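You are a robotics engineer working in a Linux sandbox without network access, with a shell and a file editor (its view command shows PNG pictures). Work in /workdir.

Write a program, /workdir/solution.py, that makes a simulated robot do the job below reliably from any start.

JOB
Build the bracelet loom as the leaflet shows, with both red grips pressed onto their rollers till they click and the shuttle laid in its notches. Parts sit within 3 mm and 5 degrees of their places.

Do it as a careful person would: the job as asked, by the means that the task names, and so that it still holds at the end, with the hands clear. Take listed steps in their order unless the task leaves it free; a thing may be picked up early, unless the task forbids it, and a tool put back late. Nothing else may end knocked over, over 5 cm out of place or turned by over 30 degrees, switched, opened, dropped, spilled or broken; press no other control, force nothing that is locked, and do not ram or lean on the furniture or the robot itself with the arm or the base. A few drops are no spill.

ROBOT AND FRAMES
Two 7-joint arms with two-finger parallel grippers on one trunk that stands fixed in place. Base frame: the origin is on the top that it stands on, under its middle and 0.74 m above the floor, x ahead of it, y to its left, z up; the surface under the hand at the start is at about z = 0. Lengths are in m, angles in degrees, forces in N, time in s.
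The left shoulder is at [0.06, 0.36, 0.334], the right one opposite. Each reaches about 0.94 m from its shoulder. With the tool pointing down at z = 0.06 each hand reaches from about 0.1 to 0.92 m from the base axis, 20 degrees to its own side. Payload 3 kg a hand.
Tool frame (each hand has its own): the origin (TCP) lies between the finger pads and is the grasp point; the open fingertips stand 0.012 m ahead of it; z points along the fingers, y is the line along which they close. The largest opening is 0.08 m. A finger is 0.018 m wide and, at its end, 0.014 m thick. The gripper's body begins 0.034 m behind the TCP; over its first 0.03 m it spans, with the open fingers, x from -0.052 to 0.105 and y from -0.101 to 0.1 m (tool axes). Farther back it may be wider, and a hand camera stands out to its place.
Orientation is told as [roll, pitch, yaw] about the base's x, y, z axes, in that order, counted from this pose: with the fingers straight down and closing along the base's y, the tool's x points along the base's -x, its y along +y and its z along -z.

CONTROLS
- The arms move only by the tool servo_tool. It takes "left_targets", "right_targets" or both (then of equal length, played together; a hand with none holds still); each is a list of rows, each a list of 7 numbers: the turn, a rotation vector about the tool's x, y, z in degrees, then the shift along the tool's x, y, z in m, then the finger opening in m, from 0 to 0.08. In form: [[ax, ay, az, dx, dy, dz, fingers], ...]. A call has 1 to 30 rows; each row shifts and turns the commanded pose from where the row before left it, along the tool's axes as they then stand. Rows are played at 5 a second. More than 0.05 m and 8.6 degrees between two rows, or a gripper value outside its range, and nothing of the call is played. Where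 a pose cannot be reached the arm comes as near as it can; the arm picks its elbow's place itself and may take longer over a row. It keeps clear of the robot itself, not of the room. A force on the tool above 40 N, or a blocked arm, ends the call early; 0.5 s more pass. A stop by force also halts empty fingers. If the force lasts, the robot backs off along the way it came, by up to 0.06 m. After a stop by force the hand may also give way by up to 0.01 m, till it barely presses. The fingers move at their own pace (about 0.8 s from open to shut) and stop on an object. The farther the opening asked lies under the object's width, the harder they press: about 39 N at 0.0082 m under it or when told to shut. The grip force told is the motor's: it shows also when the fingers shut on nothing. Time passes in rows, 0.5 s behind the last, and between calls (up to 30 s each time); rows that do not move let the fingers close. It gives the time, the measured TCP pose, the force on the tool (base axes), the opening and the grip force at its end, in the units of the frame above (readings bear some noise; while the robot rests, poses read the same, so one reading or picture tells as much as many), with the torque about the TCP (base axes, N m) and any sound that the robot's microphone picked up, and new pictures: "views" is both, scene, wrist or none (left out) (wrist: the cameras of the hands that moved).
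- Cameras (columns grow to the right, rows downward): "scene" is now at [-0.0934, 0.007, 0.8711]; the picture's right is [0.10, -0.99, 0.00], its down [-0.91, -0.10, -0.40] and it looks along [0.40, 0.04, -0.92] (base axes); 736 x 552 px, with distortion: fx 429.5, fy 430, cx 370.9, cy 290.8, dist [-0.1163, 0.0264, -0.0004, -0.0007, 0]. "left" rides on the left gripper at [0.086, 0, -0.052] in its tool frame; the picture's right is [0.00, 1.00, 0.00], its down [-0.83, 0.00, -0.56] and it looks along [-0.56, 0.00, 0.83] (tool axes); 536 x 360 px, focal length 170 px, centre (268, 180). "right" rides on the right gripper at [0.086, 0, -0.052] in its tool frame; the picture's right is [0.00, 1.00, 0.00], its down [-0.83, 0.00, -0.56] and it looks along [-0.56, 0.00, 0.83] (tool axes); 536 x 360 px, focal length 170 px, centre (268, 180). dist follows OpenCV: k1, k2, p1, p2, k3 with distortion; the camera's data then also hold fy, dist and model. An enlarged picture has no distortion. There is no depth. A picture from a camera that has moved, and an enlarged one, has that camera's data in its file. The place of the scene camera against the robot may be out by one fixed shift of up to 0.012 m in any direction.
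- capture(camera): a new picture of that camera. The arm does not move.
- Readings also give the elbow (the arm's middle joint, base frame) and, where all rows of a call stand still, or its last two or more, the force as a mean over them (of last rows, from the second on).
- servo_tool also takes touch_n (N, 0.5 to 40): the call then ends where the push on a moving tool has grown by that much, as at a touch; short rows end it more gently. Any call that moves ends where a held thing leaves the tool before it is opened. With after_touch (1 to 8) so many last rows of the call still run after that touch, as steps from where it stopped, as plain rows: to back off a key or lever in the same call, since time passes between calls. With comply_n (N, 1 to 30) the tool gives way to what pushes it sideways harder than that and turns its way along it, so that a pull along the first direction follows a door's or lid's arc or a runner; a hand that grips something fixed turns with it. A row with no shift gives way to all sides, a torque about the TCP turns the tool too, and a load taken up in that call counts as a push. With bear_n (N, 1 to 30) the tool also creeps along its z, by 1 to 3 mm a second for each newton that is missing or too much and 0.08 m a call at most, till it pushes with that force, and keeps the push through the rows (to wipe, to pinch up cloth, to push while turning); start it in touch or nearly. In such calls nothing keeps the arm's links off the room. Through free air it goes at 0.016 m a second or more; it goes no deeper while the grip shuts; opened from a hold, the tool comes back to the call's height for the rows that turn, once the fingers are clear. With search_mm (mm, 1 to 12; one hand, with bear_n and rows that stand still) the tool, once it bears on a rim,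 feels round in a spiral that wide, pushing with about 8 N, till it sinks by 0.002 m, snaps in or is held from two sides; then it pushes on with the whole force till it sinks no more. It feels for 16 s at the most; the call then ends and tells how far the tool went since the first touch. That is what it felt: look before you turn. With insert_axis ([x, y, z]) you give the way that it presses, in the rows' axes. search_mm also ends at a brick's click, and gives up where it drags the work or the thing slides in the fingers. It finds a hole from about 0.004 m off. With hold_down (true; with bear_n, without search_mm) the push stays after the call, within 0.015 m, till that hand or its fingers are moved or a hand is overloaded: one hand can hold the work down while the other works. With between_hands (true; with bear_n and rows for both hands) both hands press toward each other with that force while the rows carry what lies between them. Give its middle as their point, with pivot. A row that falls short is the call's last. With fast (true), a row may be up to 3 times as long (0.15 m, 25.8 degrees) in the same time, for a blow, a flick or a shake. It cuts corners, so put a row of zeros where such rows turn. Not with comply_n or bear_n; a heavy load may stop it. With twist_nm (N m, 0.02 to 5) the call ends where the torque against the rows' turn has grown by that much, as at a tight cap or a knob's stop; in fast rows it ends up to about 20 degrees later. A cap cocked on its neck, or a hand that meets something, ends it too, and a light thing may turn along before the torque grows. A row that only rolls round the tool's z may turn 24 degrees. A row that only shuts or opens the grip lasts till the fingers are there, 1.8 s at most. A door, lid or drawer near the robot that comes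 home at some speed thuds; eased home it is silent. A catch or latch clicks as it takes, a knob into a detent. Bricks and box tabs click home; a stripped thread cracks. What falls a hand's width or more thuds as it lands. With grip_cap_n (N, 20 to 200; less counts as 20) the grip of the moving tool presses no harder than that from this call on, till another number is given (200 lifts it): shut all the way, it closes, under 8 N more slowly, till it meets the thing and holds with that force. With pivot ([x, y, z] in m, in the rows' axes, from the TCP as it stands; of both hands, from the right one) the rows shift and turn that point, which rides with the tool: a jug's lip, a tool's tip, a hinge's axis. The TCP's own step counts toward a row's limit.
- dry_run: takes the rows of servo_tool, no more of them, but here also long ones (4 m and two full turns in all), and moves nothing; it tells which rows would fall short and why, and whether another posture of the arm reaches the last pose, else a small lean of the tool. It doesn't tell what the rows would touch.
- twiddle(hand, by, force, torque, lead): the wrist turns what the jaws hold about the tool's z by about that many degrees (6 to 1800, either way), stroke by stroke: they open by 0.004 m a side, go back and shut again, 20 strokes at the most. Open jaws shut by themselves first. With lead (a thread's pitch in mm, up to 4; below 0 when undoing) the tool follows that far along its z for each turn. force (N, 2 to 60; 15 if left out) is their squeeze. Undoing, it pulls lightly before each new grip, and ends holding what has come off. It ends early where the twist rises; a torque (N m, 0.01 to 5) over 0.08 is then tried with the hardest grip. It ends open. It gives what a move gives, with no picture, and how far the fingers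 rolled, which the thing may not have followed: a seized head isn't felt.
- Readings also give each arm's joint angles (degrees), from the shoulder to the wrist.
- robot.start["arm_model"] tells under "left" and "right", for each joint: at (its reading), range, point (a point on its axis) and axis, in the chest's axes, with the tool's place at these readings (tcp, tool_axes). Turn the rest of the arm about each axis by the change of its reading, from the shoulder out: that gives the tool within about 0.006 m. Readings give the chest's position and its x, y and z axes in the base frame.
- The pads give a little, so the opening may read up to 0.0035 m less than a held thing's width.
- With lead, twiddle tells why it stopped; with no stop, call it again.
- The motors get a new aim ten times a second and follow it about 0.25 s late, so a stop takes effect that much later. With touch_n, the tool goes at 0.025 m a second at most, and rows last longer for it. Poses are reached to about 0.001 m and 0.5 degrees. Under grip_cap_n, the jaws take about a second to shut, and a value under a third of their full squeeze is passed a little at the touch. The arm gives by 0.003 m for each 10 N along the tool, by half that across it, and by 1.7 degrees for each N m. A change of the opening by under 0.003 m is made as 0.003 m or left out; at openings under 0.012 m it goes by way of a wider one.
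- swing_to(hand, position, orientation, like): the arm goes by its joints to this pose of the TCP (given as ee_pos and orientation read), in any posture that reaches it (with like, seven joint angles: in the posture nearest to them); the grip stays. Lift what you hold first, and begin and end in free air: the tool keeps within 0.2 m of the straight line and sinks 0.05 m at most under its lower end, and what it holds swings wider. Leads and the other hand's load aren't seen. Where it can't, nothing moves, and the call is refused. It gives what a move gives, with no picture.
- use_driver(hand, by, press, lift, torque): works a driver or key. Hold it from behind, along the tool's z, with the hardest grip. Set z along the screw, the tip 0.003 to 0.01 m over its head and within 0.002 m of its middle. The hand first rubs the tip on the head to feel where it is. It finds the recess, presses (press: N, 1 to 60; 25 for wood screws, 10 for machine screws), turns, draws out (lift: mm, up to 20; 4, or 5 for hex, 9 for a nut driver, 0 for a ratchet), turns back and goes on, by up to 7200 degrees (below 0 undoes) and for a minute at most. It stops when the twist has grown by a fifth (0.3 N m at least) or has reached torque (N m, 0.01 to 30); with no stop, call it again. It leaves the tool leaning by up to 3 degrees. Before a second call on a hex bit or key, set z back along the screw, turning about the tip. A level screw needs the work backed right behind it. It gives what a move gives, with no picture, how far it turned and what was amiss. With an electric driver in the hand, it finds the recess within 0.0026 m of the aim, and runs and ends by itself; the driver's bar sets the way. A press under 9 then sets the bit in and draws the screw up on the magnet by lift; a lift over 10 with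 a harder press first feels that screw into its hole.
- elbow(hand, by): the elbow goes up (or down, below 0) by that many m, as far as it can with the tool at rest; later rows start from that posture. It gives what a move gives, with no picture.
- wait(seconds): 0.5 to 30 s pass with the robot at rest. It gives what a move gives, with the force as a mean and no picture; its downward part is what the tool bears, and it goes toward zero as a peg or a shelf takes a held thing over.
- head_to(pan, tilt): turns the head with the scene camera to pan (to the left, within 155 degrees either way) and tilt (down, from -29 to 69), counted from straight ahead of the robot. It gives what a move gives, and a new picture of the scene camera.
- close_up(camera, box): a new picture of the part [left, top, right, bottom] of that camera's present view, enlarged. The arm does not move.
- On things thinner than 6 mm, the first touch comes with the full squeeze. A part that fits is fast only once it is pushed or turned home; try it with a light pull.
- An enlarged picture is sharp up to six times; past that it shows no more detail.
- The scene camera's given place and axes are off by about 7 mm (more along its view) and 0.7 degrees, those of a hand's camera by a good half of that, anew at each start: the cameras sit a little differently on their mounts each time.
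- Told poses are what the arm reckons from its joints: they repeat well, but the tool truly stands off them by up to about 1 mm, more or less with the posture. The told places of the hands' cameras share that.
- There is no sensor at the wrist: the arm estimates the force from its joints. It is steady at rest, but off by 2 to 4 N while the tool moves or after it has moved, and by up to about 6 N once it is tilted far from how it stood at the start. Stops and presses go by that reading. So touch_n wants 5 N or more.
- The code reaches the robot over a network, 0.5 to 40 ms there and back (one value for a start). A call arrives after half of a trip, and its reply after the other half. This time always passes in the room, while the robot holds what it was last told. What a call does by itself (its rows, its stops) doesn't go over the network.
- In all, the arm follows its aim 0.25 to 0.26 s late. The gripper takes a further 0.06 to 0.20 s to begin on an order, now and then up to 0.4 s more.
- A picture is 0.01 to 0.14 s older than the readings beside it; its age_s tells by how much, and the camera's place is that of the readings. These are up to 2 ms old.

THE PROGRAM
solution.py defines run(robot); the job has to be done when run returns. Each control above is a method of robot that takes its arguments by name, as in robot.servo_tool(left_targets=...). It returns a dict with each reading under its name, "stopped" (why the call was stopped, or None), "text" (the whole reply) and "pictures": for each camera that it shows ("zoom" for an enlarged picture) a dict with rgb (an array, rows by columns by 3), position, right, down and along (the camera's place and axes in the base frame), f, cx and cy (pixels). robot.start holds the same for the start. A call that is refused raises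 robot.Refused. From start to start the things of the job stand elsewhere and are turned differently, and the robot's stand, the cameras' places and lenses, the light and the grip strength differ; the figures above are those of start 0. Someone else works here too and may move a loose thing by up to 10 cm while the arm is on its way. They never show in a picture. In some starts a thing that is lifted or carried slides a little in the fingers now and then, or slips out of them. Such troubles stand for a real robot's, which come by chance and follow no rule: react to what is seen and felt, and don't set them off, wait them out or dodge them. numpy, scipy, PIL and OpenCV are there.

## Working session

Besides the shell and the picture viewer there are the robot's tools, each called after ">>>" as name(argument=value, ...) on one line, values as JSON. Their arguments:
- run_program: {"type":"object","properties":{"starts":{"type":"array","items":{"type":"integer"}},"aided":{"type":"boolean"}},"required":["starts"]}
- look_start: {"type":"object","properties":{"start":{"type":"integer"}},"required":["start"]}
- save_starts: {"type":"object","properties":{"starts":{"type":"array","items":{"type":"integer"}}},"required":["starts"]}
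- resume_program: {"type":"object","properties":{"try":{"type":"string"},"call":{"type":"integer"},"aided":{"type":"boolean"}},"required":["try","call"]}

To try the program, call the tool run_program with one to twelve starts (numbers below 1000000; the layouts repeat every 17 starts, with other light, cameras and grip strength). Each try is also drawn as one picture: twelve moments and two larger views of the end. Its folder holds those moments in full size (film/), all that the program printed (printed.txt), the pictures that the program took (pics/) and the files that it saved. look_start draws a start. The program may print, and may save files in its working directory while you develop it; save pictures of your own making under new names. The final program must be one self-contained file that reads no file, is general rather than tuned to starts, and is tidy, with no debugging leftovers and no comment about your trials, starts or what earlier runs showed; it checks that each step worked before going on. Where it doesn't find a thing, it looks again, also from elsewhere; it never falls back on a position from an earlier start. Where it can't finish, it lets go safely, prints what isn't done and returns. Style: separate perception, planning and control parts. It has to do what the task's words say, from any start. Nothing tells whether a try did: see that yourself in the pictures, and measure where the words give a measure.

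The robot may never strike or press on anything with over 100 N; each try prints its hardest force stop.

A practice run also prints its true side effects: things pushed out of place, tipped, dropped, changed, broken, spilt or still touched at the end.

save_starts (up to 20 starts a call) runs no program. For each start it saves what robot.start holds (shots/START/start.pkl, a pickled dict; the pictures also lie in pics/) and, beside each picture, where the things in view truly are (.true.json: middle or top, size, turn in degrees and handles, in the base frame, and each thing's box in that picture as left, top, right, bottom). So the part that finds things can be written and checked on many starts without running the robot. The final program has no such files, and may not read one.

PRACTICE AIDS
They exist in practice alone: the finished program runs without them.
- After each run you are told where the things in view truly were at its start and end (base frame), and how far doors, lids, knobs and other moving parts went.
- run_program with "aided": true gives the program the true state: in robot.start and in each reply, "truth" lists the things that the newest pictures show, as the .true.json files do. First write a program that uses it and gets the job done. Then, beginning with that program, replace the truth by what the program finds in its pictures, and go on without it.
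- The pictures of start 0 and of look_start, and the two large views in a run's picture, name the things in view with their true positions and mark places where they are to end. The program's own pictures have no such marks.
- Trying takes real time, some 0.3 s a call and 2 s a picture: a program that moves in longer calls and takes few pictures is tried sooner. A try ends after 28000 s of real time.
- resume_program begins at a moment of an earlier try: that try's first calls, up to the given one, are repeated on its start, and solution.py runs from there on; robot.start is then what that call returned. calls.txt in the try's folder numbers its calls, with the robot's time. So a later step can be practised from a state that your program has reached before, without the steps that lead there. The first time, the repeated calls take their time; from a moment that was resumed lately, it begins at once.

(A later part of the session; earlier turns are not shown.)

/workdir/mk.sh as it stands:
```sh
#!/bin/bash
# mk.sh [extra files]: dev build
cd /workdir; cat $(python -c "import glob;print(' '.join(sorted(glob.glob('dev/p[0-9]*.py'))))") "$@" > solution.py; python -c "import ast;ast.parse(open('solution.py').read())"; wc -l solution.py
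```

```bash
cd /workdir; sed -n 380,747p dev/p4_control.py; cat dev/p1b_robot.py
```

```text
                    world.add(kind, pose)
                    break

    def search(self):
        """Looks over the table with the hands' cameras for as long as a part is missing."""
        for x, y in SEARCH_PLACES:
            for hand in (HANDS if y > 0 else HANDS[::-1]) if self.world.missing() else ():
                looks = plan_looks(self.arms.rooms()[hand], np.array([x, y, 0]), (0,), 0.3)
                if looks and not self.world.held(hand):
                    self.arms.send(hand, looks[0])
                    self.rig.rest()
                    self.hunt(self.view(hand))
                    break

    def survey(self):
        """Brings the world up to date with the arms out of the way."""
        world = self.world
        self.arms.park()
        view = self.find_loom()
        for part in world.seated():
            if world.looks_disturbed(view, part):
                self.inspect(part)
        log("scene seats", *[round(float(part.last_agreement), 2) for part in self.world.seated()])
        overview = self.view("scene")
        for part in world.loose():
            others = world.bodies(part, *world.rests)
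            if ColourSearch(overview, part.kind, others).is_gone(part.local):
                log("gone", part.kind.name)
                world.forget(part)
        self.hunt(overview)
        self.search()

    def confirm(self, part, hand):
        """Measures a loose part anew with a hand's camera."""
        world, kind = self.world, part.kind
        view = self.view(hand, padded(part.shape, part.local, 0.025))
        score, pose = try_lying(view, kind, part.local, world.bodies(part))
        log("confirm", part.kind.name, round(score, 2), tw(inverse(part.local) @ pose))
        if score < 0.7:
            middle, others = apply(part.local, part.shape.middle), world.bodies(part, *world.rests)
            other_score, other_pose = identify(view, kind, middle, 0.02, others)
            log("identified", round(other_score, 2), tw(inverse(part.local) @ nearest_twin(kind, other_pose, part.local)))
            if other_score > score + 0.1:
                score, pose = other_score, nearest_twin(kind, other_pose, part.local)
        part.local = pose
        show([view], [part], world)
        if score < CONVINCING:
            world.forget(part)
            raise Setback(f"the {kind.name} is not where it was")

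    def measure_hold(self, hand, views=None):
        """Measures how a part sits in a hand; False if the pictures do not show it there."""
        world, part, tools = self.world, self.world.held(hand), self.rig.state().tools
        views = views or [self.view(hand, padded(part.shape, part.pose(tools), 0.025))]
        score = world.fit_held(views, hand)
        show(views, [part, world.base, *world.seated()], world)
        return score > LIKELY

    def measure_loom(self, cameras, points=None):
        """Measures where the loom stands, as the first camera has it; returns the views."""
        world, known, trials = self.world, self.world.base.local, []
        views = [self.view(camera, points) for camera in cameras]
        for reaches, handicap in ((FINE, 0), (COARSE + FINE, 0.1)):
            world.base.local = known
            trials.append((world.fit_loom(views, reaches) - handicap, world.base.local))
            log("loom", round(trials[-1][0], 2), "base", tw(inverse(levelled(known)) @ world.base.local), "play", tw(views[-1].play.local))
            if trials[-1][0] > CONVINCING:
                break
        score, world.base.local = best_of(trials)
        if score < LIKELY:
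            world.base.local = known
            raise Snag("the loom is not seen where it was")
        return views


class Hands:
    """What the hands do with the parts."""

    def __init__(self, rig, arms, eyes, world):
        self.rig, self.arms, self.eyes, self.world = rig, arms, eyes, world

    def is_empty(self, hand):
        return self.rig.opening(hand) < 2.5 * MM

    @contextlib.contextmanager
    def _working_at(self, stations):
        """Notes the stations if the work there meets a snag, unless a part has slipped out."""
        try:
            yield
        except Snag:
            if not any(self.world.held(hand) and self.is_empty(hand) for hand in HANDS):
                self.world.snags += [(hand, station.tool) for hand, station in stations.items()]
            raise

    def _close_on(self, hand, tool, width):
        """Goes the last stretch to a tool pose and shuts the fingers on something of a width."""
        rig = self.rig
        if not rig.play(hand, tool, touch_n=TOUCH):
            rig.settle(hand, tool)
        elif separation(rig.tool(hand), tool)[0] > 1.5 * MM:
            raise Snag(f"the {hand} hand touched something on its way in")
        miss = to_twist(inverse(tool) @ rig.tool(hand)) * (1, 0, 1, 0, 1, 0)
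        rig.fingers(hand, 0)
        if abs(rig.opening(hand) + MM - width) > 3.5 * MM:
            raise Snag(f"the {hand} fingers did not close on the part")
        return tool @ from_twist(miss)

    def _release(self, hand, station):
        rig = self.rig
        rig.fingers(hand, station.opening)
        way_up = [station.lane.above(rig.aims[hand], height) for height in (0.014, HOVER)]
        rig.glide(hand, *way_up, stride=0.015)

    def take(self, part, hold):
        """Looks at a loose part from above, grips it and lifts it."""
        rig, hand, grasp, lane = self.rig, hold.hand, hold.grasp, hold.station.lane
        with self._working_at({hand: hold.station}):
            rig.fingers(hand, hold.station.opening)
            self.arms.send(hand, hold.station.hover_joints)
            rig.rest()
            for height in (0.035, 0.033):
                self.eyes.confirm(part, hand)
                distance, angle = separation(part.local @ grasp.pose, hold.station.tool)
                if distance > 7 * MM or angle > 7:
                    raise Setback(f"the {part.kind.name} has been moved")
                rig.settle(hand, lane.above(part.local @ grasp.pose, height))
            tool = self._close_on(hand, part.local @ grasp.pose, grasp.width)
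            aim = rig.aims[hand]
            if rig.play(hand, lane.above(aim, 0.02), touch_n=2 * TOUCH):
                rig.play(hand, aim, touch_n=TOUCH)
                raise Snag(f"the {part.kind.name} does not come along")
            self.world.grab(hand, part, inverse(tool) @ part.local, grasp.width)
            rig.glide(hand, lane.above(aim, HOVER), stride=0.012)

    def drag(self, part, plan):
        """Bears on a part with shut fingertips and draws it along; it has to be found again."""
        rig, hand, start = self.rig, plan.hand, moved(plan.station.tool, -plan.stroke)
        with self._working_at({hand: plan.station}):
            rig.fingers(hand, 0)
            self.arms.send(hand, plan.station.hover_joints)
            rig.glide(hand, moved(start, 0.02 * UP))
            self.world.forget(part)
            rig.play(hand, moved(start, -0.012 * UP), stride=2 * MM, touch_n=TOUCH)
            rig.move_by(hand, plan.stroke, stride=4 * MM, bear_n=TOUCH,
                        insert_axis=rig.downward(hand), touch_n=3 * TOUCH)
            rig.glide(hand, moved(rig.aims[hand], HOVER * UP), stride=0.015)

    def put_down(self, hand, station, pose):
        """Lays the held part on the table at a pose."""
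        rig = self.rig
        with self._working_at({hand: station}):
            self.arms.send(hand, station.hover_joints)
            rig.rest()
            self.eyes.measure_hold(hand)
            part = self.world.held(hand)
            tool = self._tool_for(hand, pose, station)
            rig.glide(hand, station.lane.above(tool, 0.015))
            rig.settle(hand, moved(tool, 0.008 * UP))
            rig.move_by(hand, -0.016 * UP, stride=MM, touch_n=TOUCH)
            log("put", tw(inverse(tool) @ rig.tool(hand)))
            self.world.lay(part, pose)
            self._release(hand, station)

    def let_go(self, hand):
        """Lays whatever a hand holds on a free spot of the table, by touch alone."""
        rig, part = self.rig, self.world.held(hand)
        joints = plan_let_go(self.arms.rooms()[hand], part.shape.radius)
        if joints is None:
            raise Setback(f"there is no room to put the {part.kind.name} down")
        self.arms.send(hand, joints)
        rig.move_by(hand, -rig.aims[hand][2, 3] * UP, stride=3 * MM, touch_n=TOUCH)
        self.world.forget(part)
        rig.fingers(hand, WIDEST)
        rig.glide(hand, moved(rig.aims[hand], HOVER * UP), stride=0.015)

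    def hand_over(self, giver, plan):
        """Passes the held part to the other hand; the giver only lets go once that has it."""
        rig, world, taker, part = self.rig, self.world, OTHER[giver], self.world.held(giver)
        planned = world.in_hand(giver) @ plan.grasp.pose
        rig.fingers(taker, min(WIDEST, plan.grasp.width + HANDOVER_SPARE))
        self.arms.travel(plan.postures)
        rig.rest()
        seen = self.eyes.measure_hold(giver)
        if not seen or separation(planned, world.in_hand(giver) @ plan.grasp.pose)[0] > 4 * MM:
            raise Setback(f"the {part.kind.name} has slid in the fingers")
        pose, leaver = part.pose(rig.state().tools), taker
        try:
            tool = self._close_on(taker, pose @ plan.grasp.pose, plan.grasp.width)
            world.grab(taker, part, inverse(tool) @ pose, plan.grasp.width)
            leaver = giver
        finally:
            if rig.finger_aims[leaver] == 0:
                rig.fingers(leaver, min(WIDEST, rig.opening(leaver) + HANDOVER_SPARE))
            rig.play(leaver, rig.aims[leaver] @ shift(z=-HANDOVER_STROKE), stride=0.012)

    def _tool_for(self, hand, pose, station):
        """The tool pose that puts the held part at a pose, if that is near the planned one."""
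        in_hand, kind = self.world.in_hand(hand), self.world.held(hand).kind
        tool = nearest_twin(kind, pose, station.tool @ in_hand) @ inverse(in_hand)
        distance, angle = separation(tool, station.tool)
        if distance > 7 * MM or angle > 4:
            raise Setback(f"the {kind.name} has slid in the fingers or its place has moved")
        return tool

    def _watcher(self, hand, seat, station):
        """A posture in which the other hand's camera watches the work, else the parked one."""
        loom = self.world.base.local
        rooms = [self.arms.room(OTHER[hand], self.world.held(hand), other_joints=joints)
                 for joints in (station.joints, station.hover_joints)]
        outside = -seat.depth * seat.way_in(loom)
        points = apply(loom @ seat.pose, seat.kind.shape.probes) + outside
        joints = plan_watch(rooms, points, moved(station.tool, outside))
        return PARKED if joints is None else joints

    def _poise(self, hand, seat, station, cameras):
        """Lines the held part up just outside its seat; returns the tool's pose once it is in."""
        rig, world, part = self.rig, self.world, self.world.held(hand)
        for clearance in (0.012, 0.003, 0.002):
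            poses = world.base.local @ seat.pose, part.pose(rig.state().tools)
            points = np.vstack([padded(part.shape, pose, 0.03) for pose in poses])
            if not self.eyes.measure_hold(hand, self.eyes.measure_loom(cameras, points)):
                raise Setback(f"the {part.kind.name} is not seen in the hand")
            tool = self._tool_for(hand, world.base.local @ seat.pose, station)
            outside = moved(tool, -(seat.depth + clearance) * seat.way_in(world.base.local))
            if separation(rig.aims[hand], outside)[0] > 5 * MM:
                rig.glide(hand, outside, touch_n=1.5 * TOUCH)
            rig.settle(hand, outside)
        return tool

    def _feel_in(self, hand, tool):
        """Lowers the held part until it bears, feeling for the way in; True if it got home."""
        rig = self.rig

        def left():
            return rig.tool(hand)[2, 3] - tool[2, 3]

        for _ in range(3):
            before = left()
            rig.move_by(hand, -(before + 3.5 * MM) * UP, stride=2 * MM, touch_n=TOUCH)
            log("felt", round(left() * 1000, 2), tw(inverse(tool) @ rig.tool(hand)))
            if left() > HOME and not self.is_empty(hand):
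                rig.play(hand, rig.aims[hand], rig.aims[hand], bear_n=10, search_mm=3,
                         insert_axis=rig.downward(hand))
                log("searched", round(left() * 1000, 2), tw(inverse(tool) @ rig.tool(hand)))
            if left() < HOME or left() > before - MM or self.is_empty(hand):
                break
        return left() < HOME

    def _centre(self, hand, tool, along):
        """Takes back how far a held part has drifted in a direction in which its seat is open."""
        rig = self.rig
        drift = (rig.tool(hand) - tool)[:3, 3] @ along
        if abs(drift) > 1.2 * MM:
            log("CENTRE", round(drift * 1000, 1))
            eased = moved(rig.aims[hand], 2 * MM * UP)
            rig.play(hand, eased, moved(eased, -drift * along), stride=MM, touch_n=TOUCH)
            rig.move_by(hand, -5 * MM * UP, stride=MM, touch_n=TOUCH)

    def _slip_on(self, hand, seat, cameras):
        """Slides a held grip onto its axle; True if it went on rather than shoved the loom."""
        rig, world = self.rig, self.world
        direction = seat.way_in(world.base.local)
        around = padded(GRIP.shape, world.base.local @ seat.pose, 0.05)

        def left():
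            return (world.base.local @ seat.pose - world.held(hand).pose(rig.state().tools))[:3, 3]

        for force in (TOUCH, 1.5 * TOUCH):
            stroke = left() @ direction - 1.5 * MM
            rig.move_by(hand, stroke * direction, stride=2 * MM, touch_n=force)
            self.eyes.measure_loom(cameras, around)
            log("slipped", -left() @ world.base.local[:3, :3] * 1000)
            if not seat.depth / 2 < np.linalg.norm(left()) < seat.depth - 2.5 * MM:
                break
        return np.linalg.norm(left()) < seat.depth / 2

    def insert(self, hand, seat, station):
        """Puts the held part into a seat, lets go of it and checks that it sits there."""
        rig, world, part = self.rig, self.world, self.world.held(hand)
        watcher, is_in = self._watcher(hand, seat, station), False
        cameras = [hand] if watcher is PARKED else [hand, OTHER[hand]]
        with self._working_at({hand: station}):
            rig.fingers(OTHER[hand], WIDEST)
            self.arms.travel({hand: station.hover_joints, OTHER[hand]: watcher})
            rig.rest()
            tool = self._poise(hand, seat, station, cameras)
            outside = moved(rig.aims[hand], -0.01 * seat.way_in(world.base.local))
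            try:
                is_in = (self._slip_on(hand, seat, cameras) if seat.kind is GRIP
                         else self._feel_in(hand, tool))
            finally:
                if not is_in:
                    rig.play(hand, outside, touch_n=2 * TOUCH)
            if not is_in:
                raise Snag(f"the {seat.name} does not go in")
        if seat.kind is SHUTTLE:
            self._centre(hand, tool, (world.base.local @ seat.pose)[:3, 0])
        world.lay(part, world.base.local @ seat.pose)
        self._release(hand, station)
        rig.rest()
        views = self.eyes.measure_loom(cameras, padded(part.shape, part.pose(), 0.03))
        self.eyes.inspect(part, views)

    def squeeze(self, grip, plan):
        """Presses a grip home with one hand while the other bears against the axle's far end."""
        rig, world, loom, ready = self.rig, self.world, self.world.base.local, {}
        roller = padded(ROLLER.shape, loom @ grip.seat.pose @ inverse(GRIP_ON_ROLLER), 0.05)
        with self._working_at(plan.stations):
            for hand in HANDS:
                rig.fingers(hand, 0)
            self.arms.travel({hand: plan.stations[hand].hover_joints for hand in HANDS})
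            rig.rest()
            for hand, station in plan.stations.items():
                self.eyes.measure_loom([hand, OTHER[hand]], roller)
                ready[hand] = world.base.local @ inverse(loom) @ station.tool
            for hand in HANDS:
                rig.glide(hand, moved(ready[hand], 0.05 * UP), ready[hand], touch_n=TOUCH)
                rig.settle(hand, ready[hand])
            heard, force = self._press_together(ready, plan.directions)
            # A grip that clicked before it was lost from sight and found again cannot click twice.
            grip.clicked = heard or (force > FIRMEST and grip.seat in world.clicked_seats)
            rig.nudge({hand: HOVER * UP for hand in HANDS}, 5)
            world.lay(grip, world.base.local @ grip.seat.pose)
            if not grip.clicked:
                raise Snag(f"the {grip.seat.name} did not click")
            world.clicked_seats.add(grip.seat)

    def _press_together(self, starts, directions):
        """Closes both hands in evenly until there is a click, and draws them back.

        Returns whether the click came, and the force that was reached.
        """
        rig = self.rig
        clicks, aims, stride = rig.clicks, dict(rig.aims), STAND_OFF - MM
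        for _ in range(25):
            gone = {hand: (rig.tool(hand) - starts[hand])[:3, 3] for hand in HANDS}
            closed = np.mean([gone[hand] @ directions[hand] for hand in HANDS])
            stopped = rig.nudge({hand: stride * direction + 0.5 * (closed * direction - gone[hand])
                                 for hand, direction in directions.items()})
            force, stride = -np.mean([rig.force(hand) @ directions[hand] for hand in HANDS]), MM
            log("squeeze", round(closed * 1000, 1), round(force, 1), [(gone[h] @ self.world.base.local[:3, :3] * 1000).round(1).tolist() for h in HANDS])
            if rig.clicks > clicks or stopped or force > FIRMEST:
                break
        rig.nudge({hand: (aims[hand] - rig.aims[hand])[:3, 3] + closed * direction
                   for hand, direction in directions.items()}, 5)
        rig.nudge({hand: (aims[hand] - rig.aims[hand])[:3, 3] for hand in HANDS}, 3)
        return rig.clicks > clicks, float(force)

    def slide_loom(self, side, route, end):
        """Takes the loom by a side and slides it over the table to a pose."""
        rig, world, hold = self.rig, self.world, route.first
        hand, held_at = hold.hand, side.local @ hold.grasp.pose
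        with self._working_at({hand: hold.station}):
            rig.fingers(hand, hold.station.opening)
            self.arms.send(hand, hold.station.hover_joints)
            rig.rest()
            self.eyes.measure_loom([hand])
            rig.glide(hand, moved(world.base.local @ held_at, 0.04 * UP))
            self._close_on(hand, world.base.local @ held_at, hold.grasp.width)
            start, before = levelled(world.base.local), rig.tool(hand)
            steps = [moved(between(start, end, share) @ inverse(start) @ rig.aims[hand], MM * UP)
                     for share in np.linspace(0, 1, 25)]
            stopped = rig.play(hand, *steps, touch_n=3 * TOUCH)
            rig.move_by(hand, -4 * MM * UP, stride=MM, touch_n=TOUCH)
            world.base.local = levelled(rig.tool(hand) @ inverse(before) @ start)
            self._release(hand, route.place)
            if stopped:
                raise Snag("the loom does not slide")


HANDS = ("left", "right")
OTHER = {"left": "right", "right": "left"}
FINGERS_DOWN = turn("y", 180)
WIDEST = 0.08
SHOULDERS = {"left": np.array([0.06, 0.36, 0.334]), "right": np.array([0.06, -0.36, 0.334])}
JOINT_SIGNS = {"left": np.array([-1, 1, -1, 1, -1, 1, -1]), "right": np.ones(7)}
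JOINT_LOW = np.array([-164, -99, -164, 6, -164, -10, -209])
JOINT_HIGH = np.array([164, 99, 164, 174, 164, 179, 119])
UPPER_ARM = np.array([0.0825, 0, 0.316])
FOREARM = np.array([-0.0825, 0, 0.384])
WRIST = np.array([-0.088, 0, 0.207])
LINKS = [shift(*link) for link in ((), (), (), UPPER_ARM, FOREARM, (), WRIST)]
HAND_CAMERA = shift(0.086, 0, -0.052) @ turn("y", -34.3) @ turn("z", 90)

FINGER = Shape([(piece, "any") for piece in (
    box((-9, 9), (0, 14), (-8, 12)),
    np.vstack([box((-9, 9), (7, 15), (-8,)), box((-10.5, 10.5), (13, 26), (-24,))]),
    box((-10.5, 10.5), (12, 26), (-38, -24)))])
PALM = Shape([(piece, "any") for piece in (
    np.vstack([box((-17, 17), (-96, 96), (-36,)), box((-22, 22), (-103, 103), (-44, -85)),
               box((-32, 32), (-30, 30), (-55, -100))]),
    box((-52, -28), (-18, 18), (-82, -46)))])
CAMERA_BODY = Shape([(apply(HAND_CAMERA, box((-15, 15), (-11, 12), (-25, 0))), "any"),
                     (plate([(30, -100), (30, -88), (90, -62), (90, -76)], 12), "any")])
TRUNK = Shape([(box((-100, 20), (-55, 55), (0, 70)), "any"),
               (box((-120, 65), (-30, 30), (70, 125)), "any"),
               (box((-100, 10), (-25, 25), (125, 900)), "any")])
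WALL = Shape([(box((700, 900), (-900, 900), (0, 1000)), "any")])
# The controller keeps either gripper out of a berth round each arm's stand.
BERTH = Shape([(apply(turn("y", -90), lathe([(0, 96), (300, 96)], 24)), "any")])
BERTHS = [(BERTH, shift(*shoulder[:2])) for shoulder in SHOULDERS.values()]
# Balls that fill the arm's links: the joint that carries one, its place there and its radius.
ARM_BALLS = (
    (-1, (-0.04, 0, -0.28), 0.12), (-1, (0, 0, -0.2), 0.08), (-1, (0, 0, -0.14), 0.07),
    (-1, (0, 0, -0.07), 0.08), (1, (0, 0.065, 0), 0.07), (1, (0, -0.065, 0), 0.07),
    (1, (0, 0, 0.08), 0.08), (1, (0, 0, 0.16), 0.065), (2, (0.02, 0, 0.24), 0.07),
    (3, (0, 0.05, 0), 0.065), (3, (0, -0.05, 0), 0.065), (3, (-0.07, 0, 0.08), 0.065),
    (4, (0, 0, -0.22), 0.06), (4, (0, 0, -0.14), 0.065), (4, (0, 0, -0.07), 0.065),
    (4, (0, 0.06, 0), 0.06), (4, (0, -0.06, 0), 0.06), (5, (0, 0, 0), 0.055),
    (5, (-0.088, 0, -0.04), 0.055), (5, (-0.088, 0, 0.02), 0.05), (5, (-0.088, 0, 0.07), 0.05),
    (6, (0, 0.065, -0.115), 0.035), (6, (0, -0.065, -0.115), 0.035))
BALL_JOINTS, BALL_PLACES, BALL_RADII = map(np.array, zip(*ARM_BALLS))
# The controller gives the other arm a wider berth than its size calls for.
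OTHER_RADII = BALL_RADII + 6 * MM
STAND_BALLS, ELBOW_BALLS, WRIST_BALLS = slice(0, 8), slice(8, None), slice(15, None)


def joint_frames(hand, joints):
    """The frame behind each joint; the last one is the tool's."""
    frames, pose = [], shift(*SHOULDERS[hand])
    for link, axis, angle in zip(LINKS, "zyzyzyz", JOINT_SIGNS[hand] * joints):
        pose = pose @ link @ turn(axis, angle)
        frames.append(pose)
    return frames


def tool_at(hand, joints):
    return joint_frames(hand, joints)[-1]


def arm_balls(hand, joints):
    carriers = np.array(joint_frames(hand, joints) + [shift(*SHOULDERS[hand])])[BALL_JOINTS]
    return dot(carriers[:, :3, :3], BALL_PLACES[:, None]) + carriers[:, :3, 3]


def finger_solids(tool, opening):
    return [(FINGER, side @ shift(y=opening / 2)) for side in (tool, tool * (-1, -1, 1, 1))]


def postures(hand, tool):
    """Joint angles that put the tool at a pose, for each value of the last joint on a grid."""
    signs = JOINT_SIGNS[hand]
    q7 = np.radians(np.tile(np.arange(JOINT_LOW[6], JOINT_HIGH[6], 2.0), 2)) * signs[6]
    wrist_axes = tool[:3, :3] @ about(2, -q7)
    shoulder = (SHOULDERS[hand] - tool[:3, 3]) @ wrist_axes + WRIST
    upper, fore = np.linalg.norm(UPPER_ARM), np.linalg.norm(FOREARM)
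    bend = (dot(shoulder, shoulder) - upper ** 2 - fore ** 2) / (2 * upper * fore)
    crank = np.arcsin(UPPER_ARM[0] / upper) - np.arcsin(FOREARM[0] / fore)
    q4 = np.arccos(bend.clip(-1, 1)) + crank
    from_forearm = -about(1, -q4) @ UPPER_ARM - FOREARM
    sin5 = -shoulder[:, 1] / from_forearm[:, 0]
    q5 = np.arcsin(sin5.clip(-1, 1))
    q5[len(q5) // 2:] = np.pi - q5[len(q5) // 2:]
    q6 = (np.arctan2(from_forearm[:, 0] * np.cos(q5), from_forearm[:, 2])
          - np.arctan2(shoulder[:, 0], shoulder[:, 2]))
    axes = wrist_axes @ about(1, -q6) @ about(2, -q5) @ about(1, -q4)
    found = []
    for side in (1, -1):
        q1 = np.arctan2(side * axes[:, 1, 2], side * axes[:, 0, 2])
        q2 = side * np.arccos(axes[:, 2, 2].clip(-1, 1))
        q3 = np.arctan2(side * axes[:, 2, 1], -side * axes[:, 2, 0])
        joints = np.degrees(np.stack([q1, q2, q3, q4, q5, q6, q7], axis=1)) * signs
        joints = (joints - JOINT_LOW) % 360 + JOINT_LOW
        found.append(joints[(abs(bend) < 1) & (abs(sin5) < 1) & (joints < JOINT_HIGH).all(axis=1)])
    return np.vstack(found)


@dataclass
class RobotState:
    """Joint angles, tool pose and finger opening of each hand."""
    joints: dict
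    tools: dict
    openings: dict
```

```bash
cd /workdir; cat dev/t_berth.py; cat dev/zdebug.py; cat brief.sh; ls runs/042_start111 | grep ck | head -50
```

```text
exec(open('/workdir/dev/offline.py').read())
import glob,re
from scipy.optimize import least_squares
def T(p,o): return make_pose(Rotation.from_euler('xyz',o,degrees=True).as_matrix(),p)@FINGERS_DOWN
B=[([0.2455,0.3114,0.114],[0,15,-87.5]),([0.255,0.2995,0.098],[0.3,-.3,-104.7]),([0.2559,0.2997,0.098],[-.4,0,77.4]),([0.2026,-0.250,0.072],[35,-29.8,97.7]),([0.1777,-0.2932,0.1016],[-2,54,-4.5]),
([0.1703,-0.3097,0.092],[1,54.3,34]),([0.169,-0.3095,0.057],[1,54.5,33]),([0.1693,-0.309,0.12],[.6,54.3,33]),([0.1784,-0.3027,0.0585],[1.4,53.8,-0.6]),([0.179,-0.3031,0.093],[1.6,53.7,-.5])]
Ts=[T(*b) for b in B]; S=np.array([s[:2] for s in SHOULDERS.values()])
def g(t,x): return cdist(apply(t,np.array([[x[3] if len(x)>3 else 0,y*x[1],-x[0]] for y in (-1,0,1)]))[:,:2],S).min()-x[2]
for x0 in ([.07,.03,.175],[.07,.03,.175,0]):
    r=least_squares(lambda x:[g(t,x) for t in Ts],x0); print(r.x.round(4),(r.fun*1000).round(1))
    X=r.x
def old(t,op=.055):
    c=np.vstack([arm_balls(h,PARKED)[:4] for h in HANDS]); return Obstacles(gripper_solids(t,op)).ball_gap(c,np.tile(BALL_RADII[:4],2))
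print('old',[round(old(t)*1000) for t in Ts])
out=[]
for f in glob.glob('runs/0[234]*/log.txt'):
    for l in open(f):
        m=re.search(r'\[([-\d.]+, [-\d.]+, [-\d.]+)\] \[([-\d.]+, [-\d.]+, [-\d.]+)\] F',l)
        if m and 'body' not in l:
            p,o=eval(m[1]),eval(m[2])
            if min(np.linalg.norm(S-p[:2],axis=1))<.24:
                t=T(p,o); out.append((round(g(t,X)*1000,1),round(old(t,.03)*1000),f[5:-8],p,o,l.split()[2:4]))
out.sort(); seen=set()
for o in out[:600]:
    k=(o[2],round(o[3][0],2),round(o[3][1],2))
    if k not in seen and len(seen)<32: seen.add(k); print(*o)
print('=======')
def parts(t):
    o=[]
    for sol in (finger_solids(t,.08),[(PALM,t)],[(CAMERA_BODY,t)]):
        P=np.vstack([apply(p,s.probes) for s,p in sol]); D=cdist(P[:,:2],S).min(axis=1); o.append((round(D.min()*1000),round(P[D.argmin(),2]*1000)))
    return o
for t,b in zip(Ts,B): print('B',parts(t),b)
seen=set(); rows=[]
for o in out:
    k=(o[2],round(o[3][0],2),round(o[3][1],2),round(o[3][2]/3,2))
    if k not in seen and o[0]<25: seen.add(k); rows.append((parts(T(o[3],o[4])),o[2:]))
for i in range(3):
    print('part',i)
    for r in sorted(rows,key=lambda r:r[0][i])[:9]: print(*r)


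# ---- dev only ----
import pickle as _pk, time as _time, traceback as _tb
from PIL import Image as _Image
np.set_printoptions(suppress=True,linewidth=250,precision=3)
_LOG=open('log.txt','w'); _T0=_time.time(); _N=[0,0]; _B=[]
def log(*a): print(*a,file=_LOG,flush=True)
def tw(T): t=to_twist(T); return np.r_[t[:3]*1000,np.degrees(t[3:])].round(2)
_call0=Rig._call
def _call(self,control,**k):
    _N[0]+=1
    try: r=_call0(self,control,**k)
    except Setback as e: log(f'  #{_N[0]}',control,'REFUSED',e); raise
    h=k.get('hand') or ('left' if 'left_targets' in k else 'right' if 'right_targets' in k else None)
    o={a:b for a,b in k.items() if not a.endswith('targets') and a not in('hand','position','orientation','like')}
    extra={a:b for a,b in r.items() if not a.startswith(('stopped','left_','right_','chest','head ','left joints','right joints')) and a not in('stopped','text','time_s','pictures','truth','taken')}
    if h and 'left_ee_pos' in r:
        log(f'  #{_N[0]} t{r["time_s"]}',control,h,len(k.get(h+'_targets',[])),o or '',r[h+'_ee_pos'],r[h+'_orientation'],'F',r[h+'_force'],'M',r[h+'_ft_torque'],'g',r[h+'_finger_gap'],'dq%.0f'%np.abs(self.joints(h)-k['like']).max() if 'like' in k else '','STOP '+r['stopped'].replace('; the commanded pose now lies on the row\'s line, as far along as the tool got','').replace('the force on the tool changed by as much as was asked','touch') if r['stopped'] else '',extra or '')
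    elif extra and control!='close_up': log(f'  #{_N[0]}',control,extra)
    if r.get('truth'): self.truth=r['truth']
    return r
Rig._call=_call
_view0=View.__init__
def _view(self,picture,camera,mount,cast,state):
    _view0(self,picture,camera,mount,cast,state); _N[1]+=1; self.id=_N[1]; self.camera=camera
    p=dict(picture); p['rgb']=cv2.imencode('.jpg',p['rgb'],[cv2.IMWRITE_JPEG_QUALITY,97,cv2.IMWRITE_JPEG_SAMPLING_FACTOR,cv2.IMWRITE_JPEG_SAMPLING_FACTOR_444])[1]
    with open('views.pkl','ab') as f: _pk.dump((self.id,p,camera,mount.local,cast,vars(state)),f)
    b=_B[0]
    with open('worlds.pkl','ab') as f: _pk.dump((self.id,snapshot(b) if b.world.base else None,getattr(b.rig,'truth',None)),f)
    log(f'  #{_N[0]} view',self.id,camera)
View.__init__=_view
def overlay(view,bodies,others=(),s=1.5,reach=0.001):
    im=cv2.resize(view.image.clip(0,255).astype('u1'),None,fx=s,fy=s,interpolation=cv2.INTER_CUBIC)
    for e in visible_edges([view],bodies,others):
        e.scan(reach); o,sc=e.match(np.zeros(len(e.points)))
        for p,c,r in zip(e.pixels,sc,e.rim):
            cv2.circle(im,tuple((((p+.5)*s-.5)*4).round().astype(int).tolist()),2,((0,255,0) if r else (0,255,255)) if c>(.25 if r else .12) else (255,0,0) if r else (255,128,0),-1,cv2.LINE_AA,2)
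    return im
def show(views,bodies,world):
    for v in views: _Image.fromarray(overlay(v,bodies,world.bodies())).save(f'o{v.id:03d}.jpg',quality=90)
def snapshot(b):
    w=b.world; name=lambda p: None if p.parent is None else 'base' if p.parent is w.base else p.parent.parent
    d=dict(base=w.base.local,site=b.site and vars(b.site),snags=w.snags,widths=w.widths,parts=[(p.kind.name,p.local,name(p),p.seat and p.seat.name,p.clicked) for p in w.parts],rests=[(r.shape is SIDE.rest,r.local) for r in w.rests],leaf=w.furniture[0].local,
      holds={h:f.local for h,f in w.holds.items()},mounts={c:m.local for c,m in b.eyes.mounts.items()},casts=b.eyes.casts,aims=b.rig.aims,fa=b.rig.finger_aims,
      pics={c:dict(p,rgb=np.broadcast_to(np.uint8(0),p['rgb'].shape[:2]+(0,))) for c,p in b.eyes.pictures.items()},n=_N[0])
    return d
def checkpoint(b):
    _pk.dump(snapshot(b),open(f'ck{_N[0]}.pkl','wb')); log('CHECKPOINT',_N[0],'cpu',round(_time.process_time()))
def restore(b,d):
    w=b.world; K={k.name:k for k,_ in KIT}; w.base=Body(BASE.shape,d['base']); w.furniture=[Body(LEAFLET.shape,d['leaf'])]
    w.parts=[Part(K[k],T,None if p is None else w.base if p=='base' else w.holds[p]) for k,T,p,*_ in d['parts']]
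    for p,r in zip(w.parts,d['parts']): p.seat=next((s for s in SEATS if s.name==r[3]),None); p.clicked=r[4]
    b.has_bearings=True; b.site=d['site'] and Site(**d['site']); w.snags=d.get('snags',[]); w.widths=d['widths']
    w.rests=[Body(SIDE.rest if s else COMB.rest,T) for s,T in d['rests']]
    for h in HANDS: w.holds[h].local=d['holds'][h]
    b.eyes.mounts={c:Correction() for c in d['mounts']}
    for c in d['mounts']: b.eyes.mounts[c].local=d['mounts'][c]
    b.eyes.casts=d['casts']; b.eyes.pictures=d['pics']; b.rig.aims=d['aims']; b.rig.finger_aims=d['fa']; _N[0]=d['n']
#END
def true_miss(rig,kind,pose):
    m=apply(pose,kind.shape.middle); c=[(np.array(t['centre'])-m,t) for t in getattr(rig,'truth',None) or [] if t['name'].split()[-1]==kind.name]
    if not c: return 'no truth'
    d,t=min(c,key=lambda x:np.linalg.norm(x[0])); return f"TRUEMISS {(d*1000).round(1)} z{t['centre'][2]} tilt{t['tilt']}"
_look0=Lookout.__init__
def _look(self,rig,arms,world):
    if 'CK' in globals(): self.rig,self.arms,self.world=rig,arms,world
    else: _look0(self,rig,arms,world)
Lookout.__init__=_look
_init0=Builder.__init__
def _init(self,robot):
    _B[:]=[self]; _init0(self,robot)
    if 'CK' in globals():
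        restore(self,CKS[min(CKS,key=lambda t:abs(t-robot.start['time_s']))]); r=self.arms.rise; self.arms.rise=lambda h,z,**k: z<.3 and r(h,z,**k)
Builder.__init__=_init
_print=print
def print(*a,**k):
    if 'file' in k: _print(*a,**k)
    elif not a[0].startswith('Setback'): _print(' '.join(a)[:60])
#!/bin/bash
# brief.sh runs...: one paragraph per run
for R in "$@"; do echo "## $R $(grep -oE '^  #[0-9]+ t[0-9]+' $R/log.txt | tail -1) $(grep CHECKPOINT $R/log.txt | tail -1)"; grep -E "^(=====|SETBACK|SLID|gone|EXAMINE|searched|HUNTED|TESTDROP|deliver.*(None|stage))|left the tool" $R/log.txt | grep -vE "SETBACK (test drop|.*left the tool)" | sed -E 's/===== //; s/.*(#[0-9]+) .*left the tool.*/DROP\1/; s/ lean 0//; s/ +/ /g; s/(searched [-0-9.]+).*/\1/; s/^(HUNTED [^[]*)\[[^]]*\] \[[^]]*\] (TRUEMISS )?/\1/; s/^(TESTDROP).*/\1/; s/SETBACK the/!/; s/SETBACK/!/; s/deliver [a-z]+ [a-z]+ \(([0-9.]+), .lean., None.*/handover \1/; s/deliver [a-z]+ [a-z]+ \(([0-9.]+).*stage.*/stage/; s/deliver .* None/letgo/; s/left/L/g; s/right/R/g' | cut -c1-${W:-80} | uniq -c | sed -E 's/^ +1 //; s/^ +([0-9]+) /\1x /' | tr '\n' ';'; echo; done
ck106.pkl
ck145.pkl
ck160.pkl
ck199.pkl
ck243.pkl
ck285.pkl
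ck318.pkl
ck344.pkl
ck354.pkl
ck365.pkl
ck375.pkl
ck417.pkl
ck450.pkl
ck503.pkl
ck560.pkl
ck617.pkl
ck64.pkl
ck670.pkl
ck727.pkl
```

```bash
cd /workdir; ./mk.sh dev/zdebug.py
```

```text
3107 solution.py
```

>>> run_program(starts=[111,114,117], aided=true)

```text
start 111: the program ran to its end; ended at 954 s after 658 calls; force stops 1, the hardest at 46 N; side effects: none; picture: runs/043_start111/film.png
truly, at the start (base frame, m): loom base middle [0.21, -0.017, 0.011], turned 53.0 degrees; loom side middle [0.245, 0.312, 0.04], turned -87.0 degrees; warp roller middle [0.251, -0.38, 0.013], turned -89.0 degrees; warp comb middle [0.293, -0.26, 0.022], turned -72.0 degrees; loom side middle [0.31, 0.315, 0.04], turned -87.0 degrees; warp roller middle [0.439, -0.362, 0.013], turned -71.0 degrees; warp comb middle [0.341, -0.245, 0.022], turned -72.0 degrees; heddle middle [0.393, -0.228, 0.042], turned -72.0 degrees; shuttle middle [0.149, 0.237, 0.009], turned 76.0 degrees; roller grip middle [0.165, -0.301, 0.011], turned 163.0 degrees; roller grip middle [0.361, -0.499, 0.011], turned -10.0 degrees; leaflet middle [0.55, -0.037, 0.133], turned -91.0 degrees; parts rest middle [0.343, -0.244, 0.009], turned -72.0 degrees
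truly, at the end (base frame, m): loom base middle [0.246, -0.037, 0.011], turned 54.0 degrees; loom side middle [0.21, -0.011, 0.044], turned 54.0 degrees; warp roller middle [0.191, -0.127, 0.057], turned 54.0 degrees; warp comb middle [0.285, 0.016, 0.074], turned 144.0 degrees; loom side middle [0.283, -0.064, 0.044], turned 54.0 degrees; warp roller middle [0.313, 0.043, 0.057], turned 54.0 degrees; warp comb middle [0.208, -0.09, 0.074], turned -36.0 degrees; heddle middle [0.236, -0.052, 0.066], turned 144.0 degrees; shuttle middle [0.262, -0.017, 0.074], turned 144.0 degrees; roller grip middle [0.359, 0.01, 0.057], turned -126.0 degrees; roller grip middle [0.237, -0.16, 0.057], turned 54.0 degrees; parts rest middle [0.277, 0.314, 0.014], turned -87.0 degrees
The loom is built.

start 114: the program ran to its end; ended at 945 s after 657 calls; force stops 0; side effects: none; picture: runs/043_start114/film.png
truly, at the start (base frame, m): loom base middle [0.201, -0.113, 0.011], turned -179.0 degrees; loom side middle [0.378, 0.152, 0.04], turned -87.0 degrees; warp roller middle [0.446, -0.524, 0.013], turned -76.0 degrees; warp comb middle [0.248, -0.436, 0.022], turned -71.0 degrees; loom side middle [0.442, 0.156, 0.04], turned -87.0 degrees; warp roller middle [0.293, -0.61, 0.013], turned -97.0 degrees; warp comb middle [0.296, -0.42, 0.022], turned -71.0 degrees; heddle middle [0.348, -0.402, 0.042], turned -71.0 degrees; shuttle middle [0.25, 0.267, 0.009], turned -16.0 degrees; roller grip middle [0.206, -0.251, 0.011], turned 71.0 degrees; roller grip middle [0.406, -0.156, 0.011], turned -34.0 degrees; parts rest middle [0.298, -0.419, 0.009], turned -71.0 degrees; leaflet middle [0.617, -0.134, 0.133], turned -86.0 degrees; parts rest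 middle [0.41, 0.154, 0.014], turned -87.0 degrees
truly, at the end (base frame, m): loom base middle [0.24, -0.116, 0.011], turned -160.0 degrees; loom side middle [0.256, -0.159, 0.044], turned -160.0 degrees; warp roller middle [0.139, -0.146, 0.057], turned -159.0 degrees; warp comb middle [0.301, -0.093, 0.074], turned 110.0 degrees; loom side middle [0.224, -0.074, 0.044], turned -160.0 degrees; warp roller middle [0.336, -0.072, 0.057], turned -160.0 degrees; warp comb middle [0.179, -0.139, 0.074], turned -70.0 degrees; heddle middle [0.257, -0.11, 0.066], turned 110.0 degrees; shuttle middle [0.217, -0.126, 0.074], turned 111.0 degrees; roller grip middle [0.119, -0.093, 0.057], turned 21.0 degrees; roller grip middle [0.316, -0.019, 0.057], turned 20.0 degrees; parts rest middle [0.298, -0.419, 0.009], turned -71.0 degrees
The loom is built.

start 117: the program ran to its end; ended at 804 s after 580 calls; force stops 0; side effects: none; picture: runs/043_start117/film.png
truly, at the start (base frame, m): loom base middle [0.288, -0.049, 0.011], turned -15.0 degrees; loom side middle [0.36, 0.303, 0.04], turned -80.0 degrees; warp roller middle [0.484, -0.389, 0.013], turned -68.0 degrees; warp comb middle [0.381, -0.264, 0.022], turned -90.0 degrees; loom side middle [0.424, 0.314, 0.04], turned -80.0 degrees; warp roller middle [0.299, -0.515, 0.013], turned -98.0 degrees; warp comb middle [0.431, -0.264, 0.022], turned -90.0 degrees; heddle middle [0.486, -0.264, 0.042], turned -90.0 degrees; shuttle middle [0.261, 0.224, 0.009], turned -108.0 degrees; roller grip middle [0.208, -0.275, 0.011], turned 77.0 degrees; roller grip middle [0.286, -0.253, 0.011], turned -47.0 degrees; leaflet middle [0.622, -0.036, 0.133], turned -90.0 degrees; parts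 rest middle [0.434, -0.264, 0.009], turned -90.0 degrees; parts rest middle [0.392, 0.308, 0.014], turned -80.0 degrees
truly, at the end (base frame, m): loom base middle [0.288, -0.049, 0.011], turned -15.0 degrees; loom side middle [0.3, -0.006, 0.044], turned 165.0 degrees; warp roller middle [0.189, -0.014, 0.057], turned 165.0 degrees; warp comb middle [0.351, -0.066, 0.074], turned -105.0 degrees; loom side middle [0.276, -0.093, 0.044], turned 165.0 degrees; warp roller middle [0.391, -0.07, 0.057], turned 165.0 degrees; warp comb middle [0.225, -0.032, 0.074], turned -105.0 degrees; heddle middle [0.306, -0.053, 0.066], turned 75.0 degrees; shuttle middle [0.264, -0.043, 0.074], turned -105.0 degrees; roller grip middle [0.204, 0.04, 0.057], turned -15.0 degrees; roller grip middle [0.405, -0.015, 0.057], turned 165.0 degrees; parts rest middle [0.392, 0.308, 0.014], turned -80.0 degrees; parts rest middle [0.434, -0.264, 0.009], turned -90.0 degrees
The loom is built.
```

```bash
cd /workdir; W=110 ./brief.sh runs/043_*; grep -n "STOP" runs/043_start111/log.txt | grep -v touch | cut -c1-330
```

```text
## runs/043_start111   #658 t953 CHECKPOINT 644 cpu 240
clear grip L True;stage;front side R 0.6;back side R 3.2 lean 15;slide;R roller R 2.6;L roller L 3.7 lean 15;R grip L 0.4;! R grip does not go in ;! L arm was stopped: stopped (R hand): the force on the tool passed its limit at 46 N (the readings are from a;squeeze R grip 1.1;L grip R 6.4 lean 55;squeeze L grip 2.4;R comb L 2.2;L comb L 2.6;heddle L 0.6;shuttle R 11.0 lean 15;stage;shuttle L 0.9;
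## runs/043_start114   #657 t945 CHECKPOINT 643 cpu 283
HUNTED comb 2 0.66 [-0. 0.4 0. ] z0.022 tilt0;clear grip R True;stage;front side L 0.3;back side L 0.4;2x slide;L roller R 1.0;R roller R 5.5;stage;R roller L 2.2 lean 15;R grip R 4.6 lean 15;squeeze R grip 6.5;L grip R 6.3 lean 35;squeeze L grip 1.1;L comb R 6.6 lean 30;R comb L 6.8;heddle R 2.2 lean 15;shuttle R 3.2 lean 15;
## runs/043_start117   #580 t803 CHECKPOINT 566 cpu 184
back side L 0.2;front side R 0.6;L roller R 2.4 lean 15;R roller R 2.8;L grip R 6.2 lean 35;squeeze L grip 0.8;R grip R 6.0 lean 55;SLID;squeeze R grip 2.8;L comb R 2.0;EXAMINE L roller 0.76 [ 0.66 -0.36 -0.34 -11.94 -0.02 0.32];R comb R 2.3;EXAMINE R roller 0.74 [ 1.12 -0.26 -0.75 11.06 -0.1 -0.08];EXAMINE L grip 0.86 [ 0.54 -0.5 -0.3 -0.32 0.07 0.14];heddle R 0.8 lean 15;shuttle R 1.2;
426:  #310 t459.1 swing_to left 0  [0.3663, 0.0021, 0.1684] [3.4, -5.1, 135.0] F [-1.2, 0.6, -0.4] M [0.02, -0.07, -0.18] g 0.0321 dq45 STOP stopped (right hand): the force on the tool passed its limit at 46 N (the readings are from after the stop) (hand on the other arm); the commanded pose is now the measured one {'stops so fa
```

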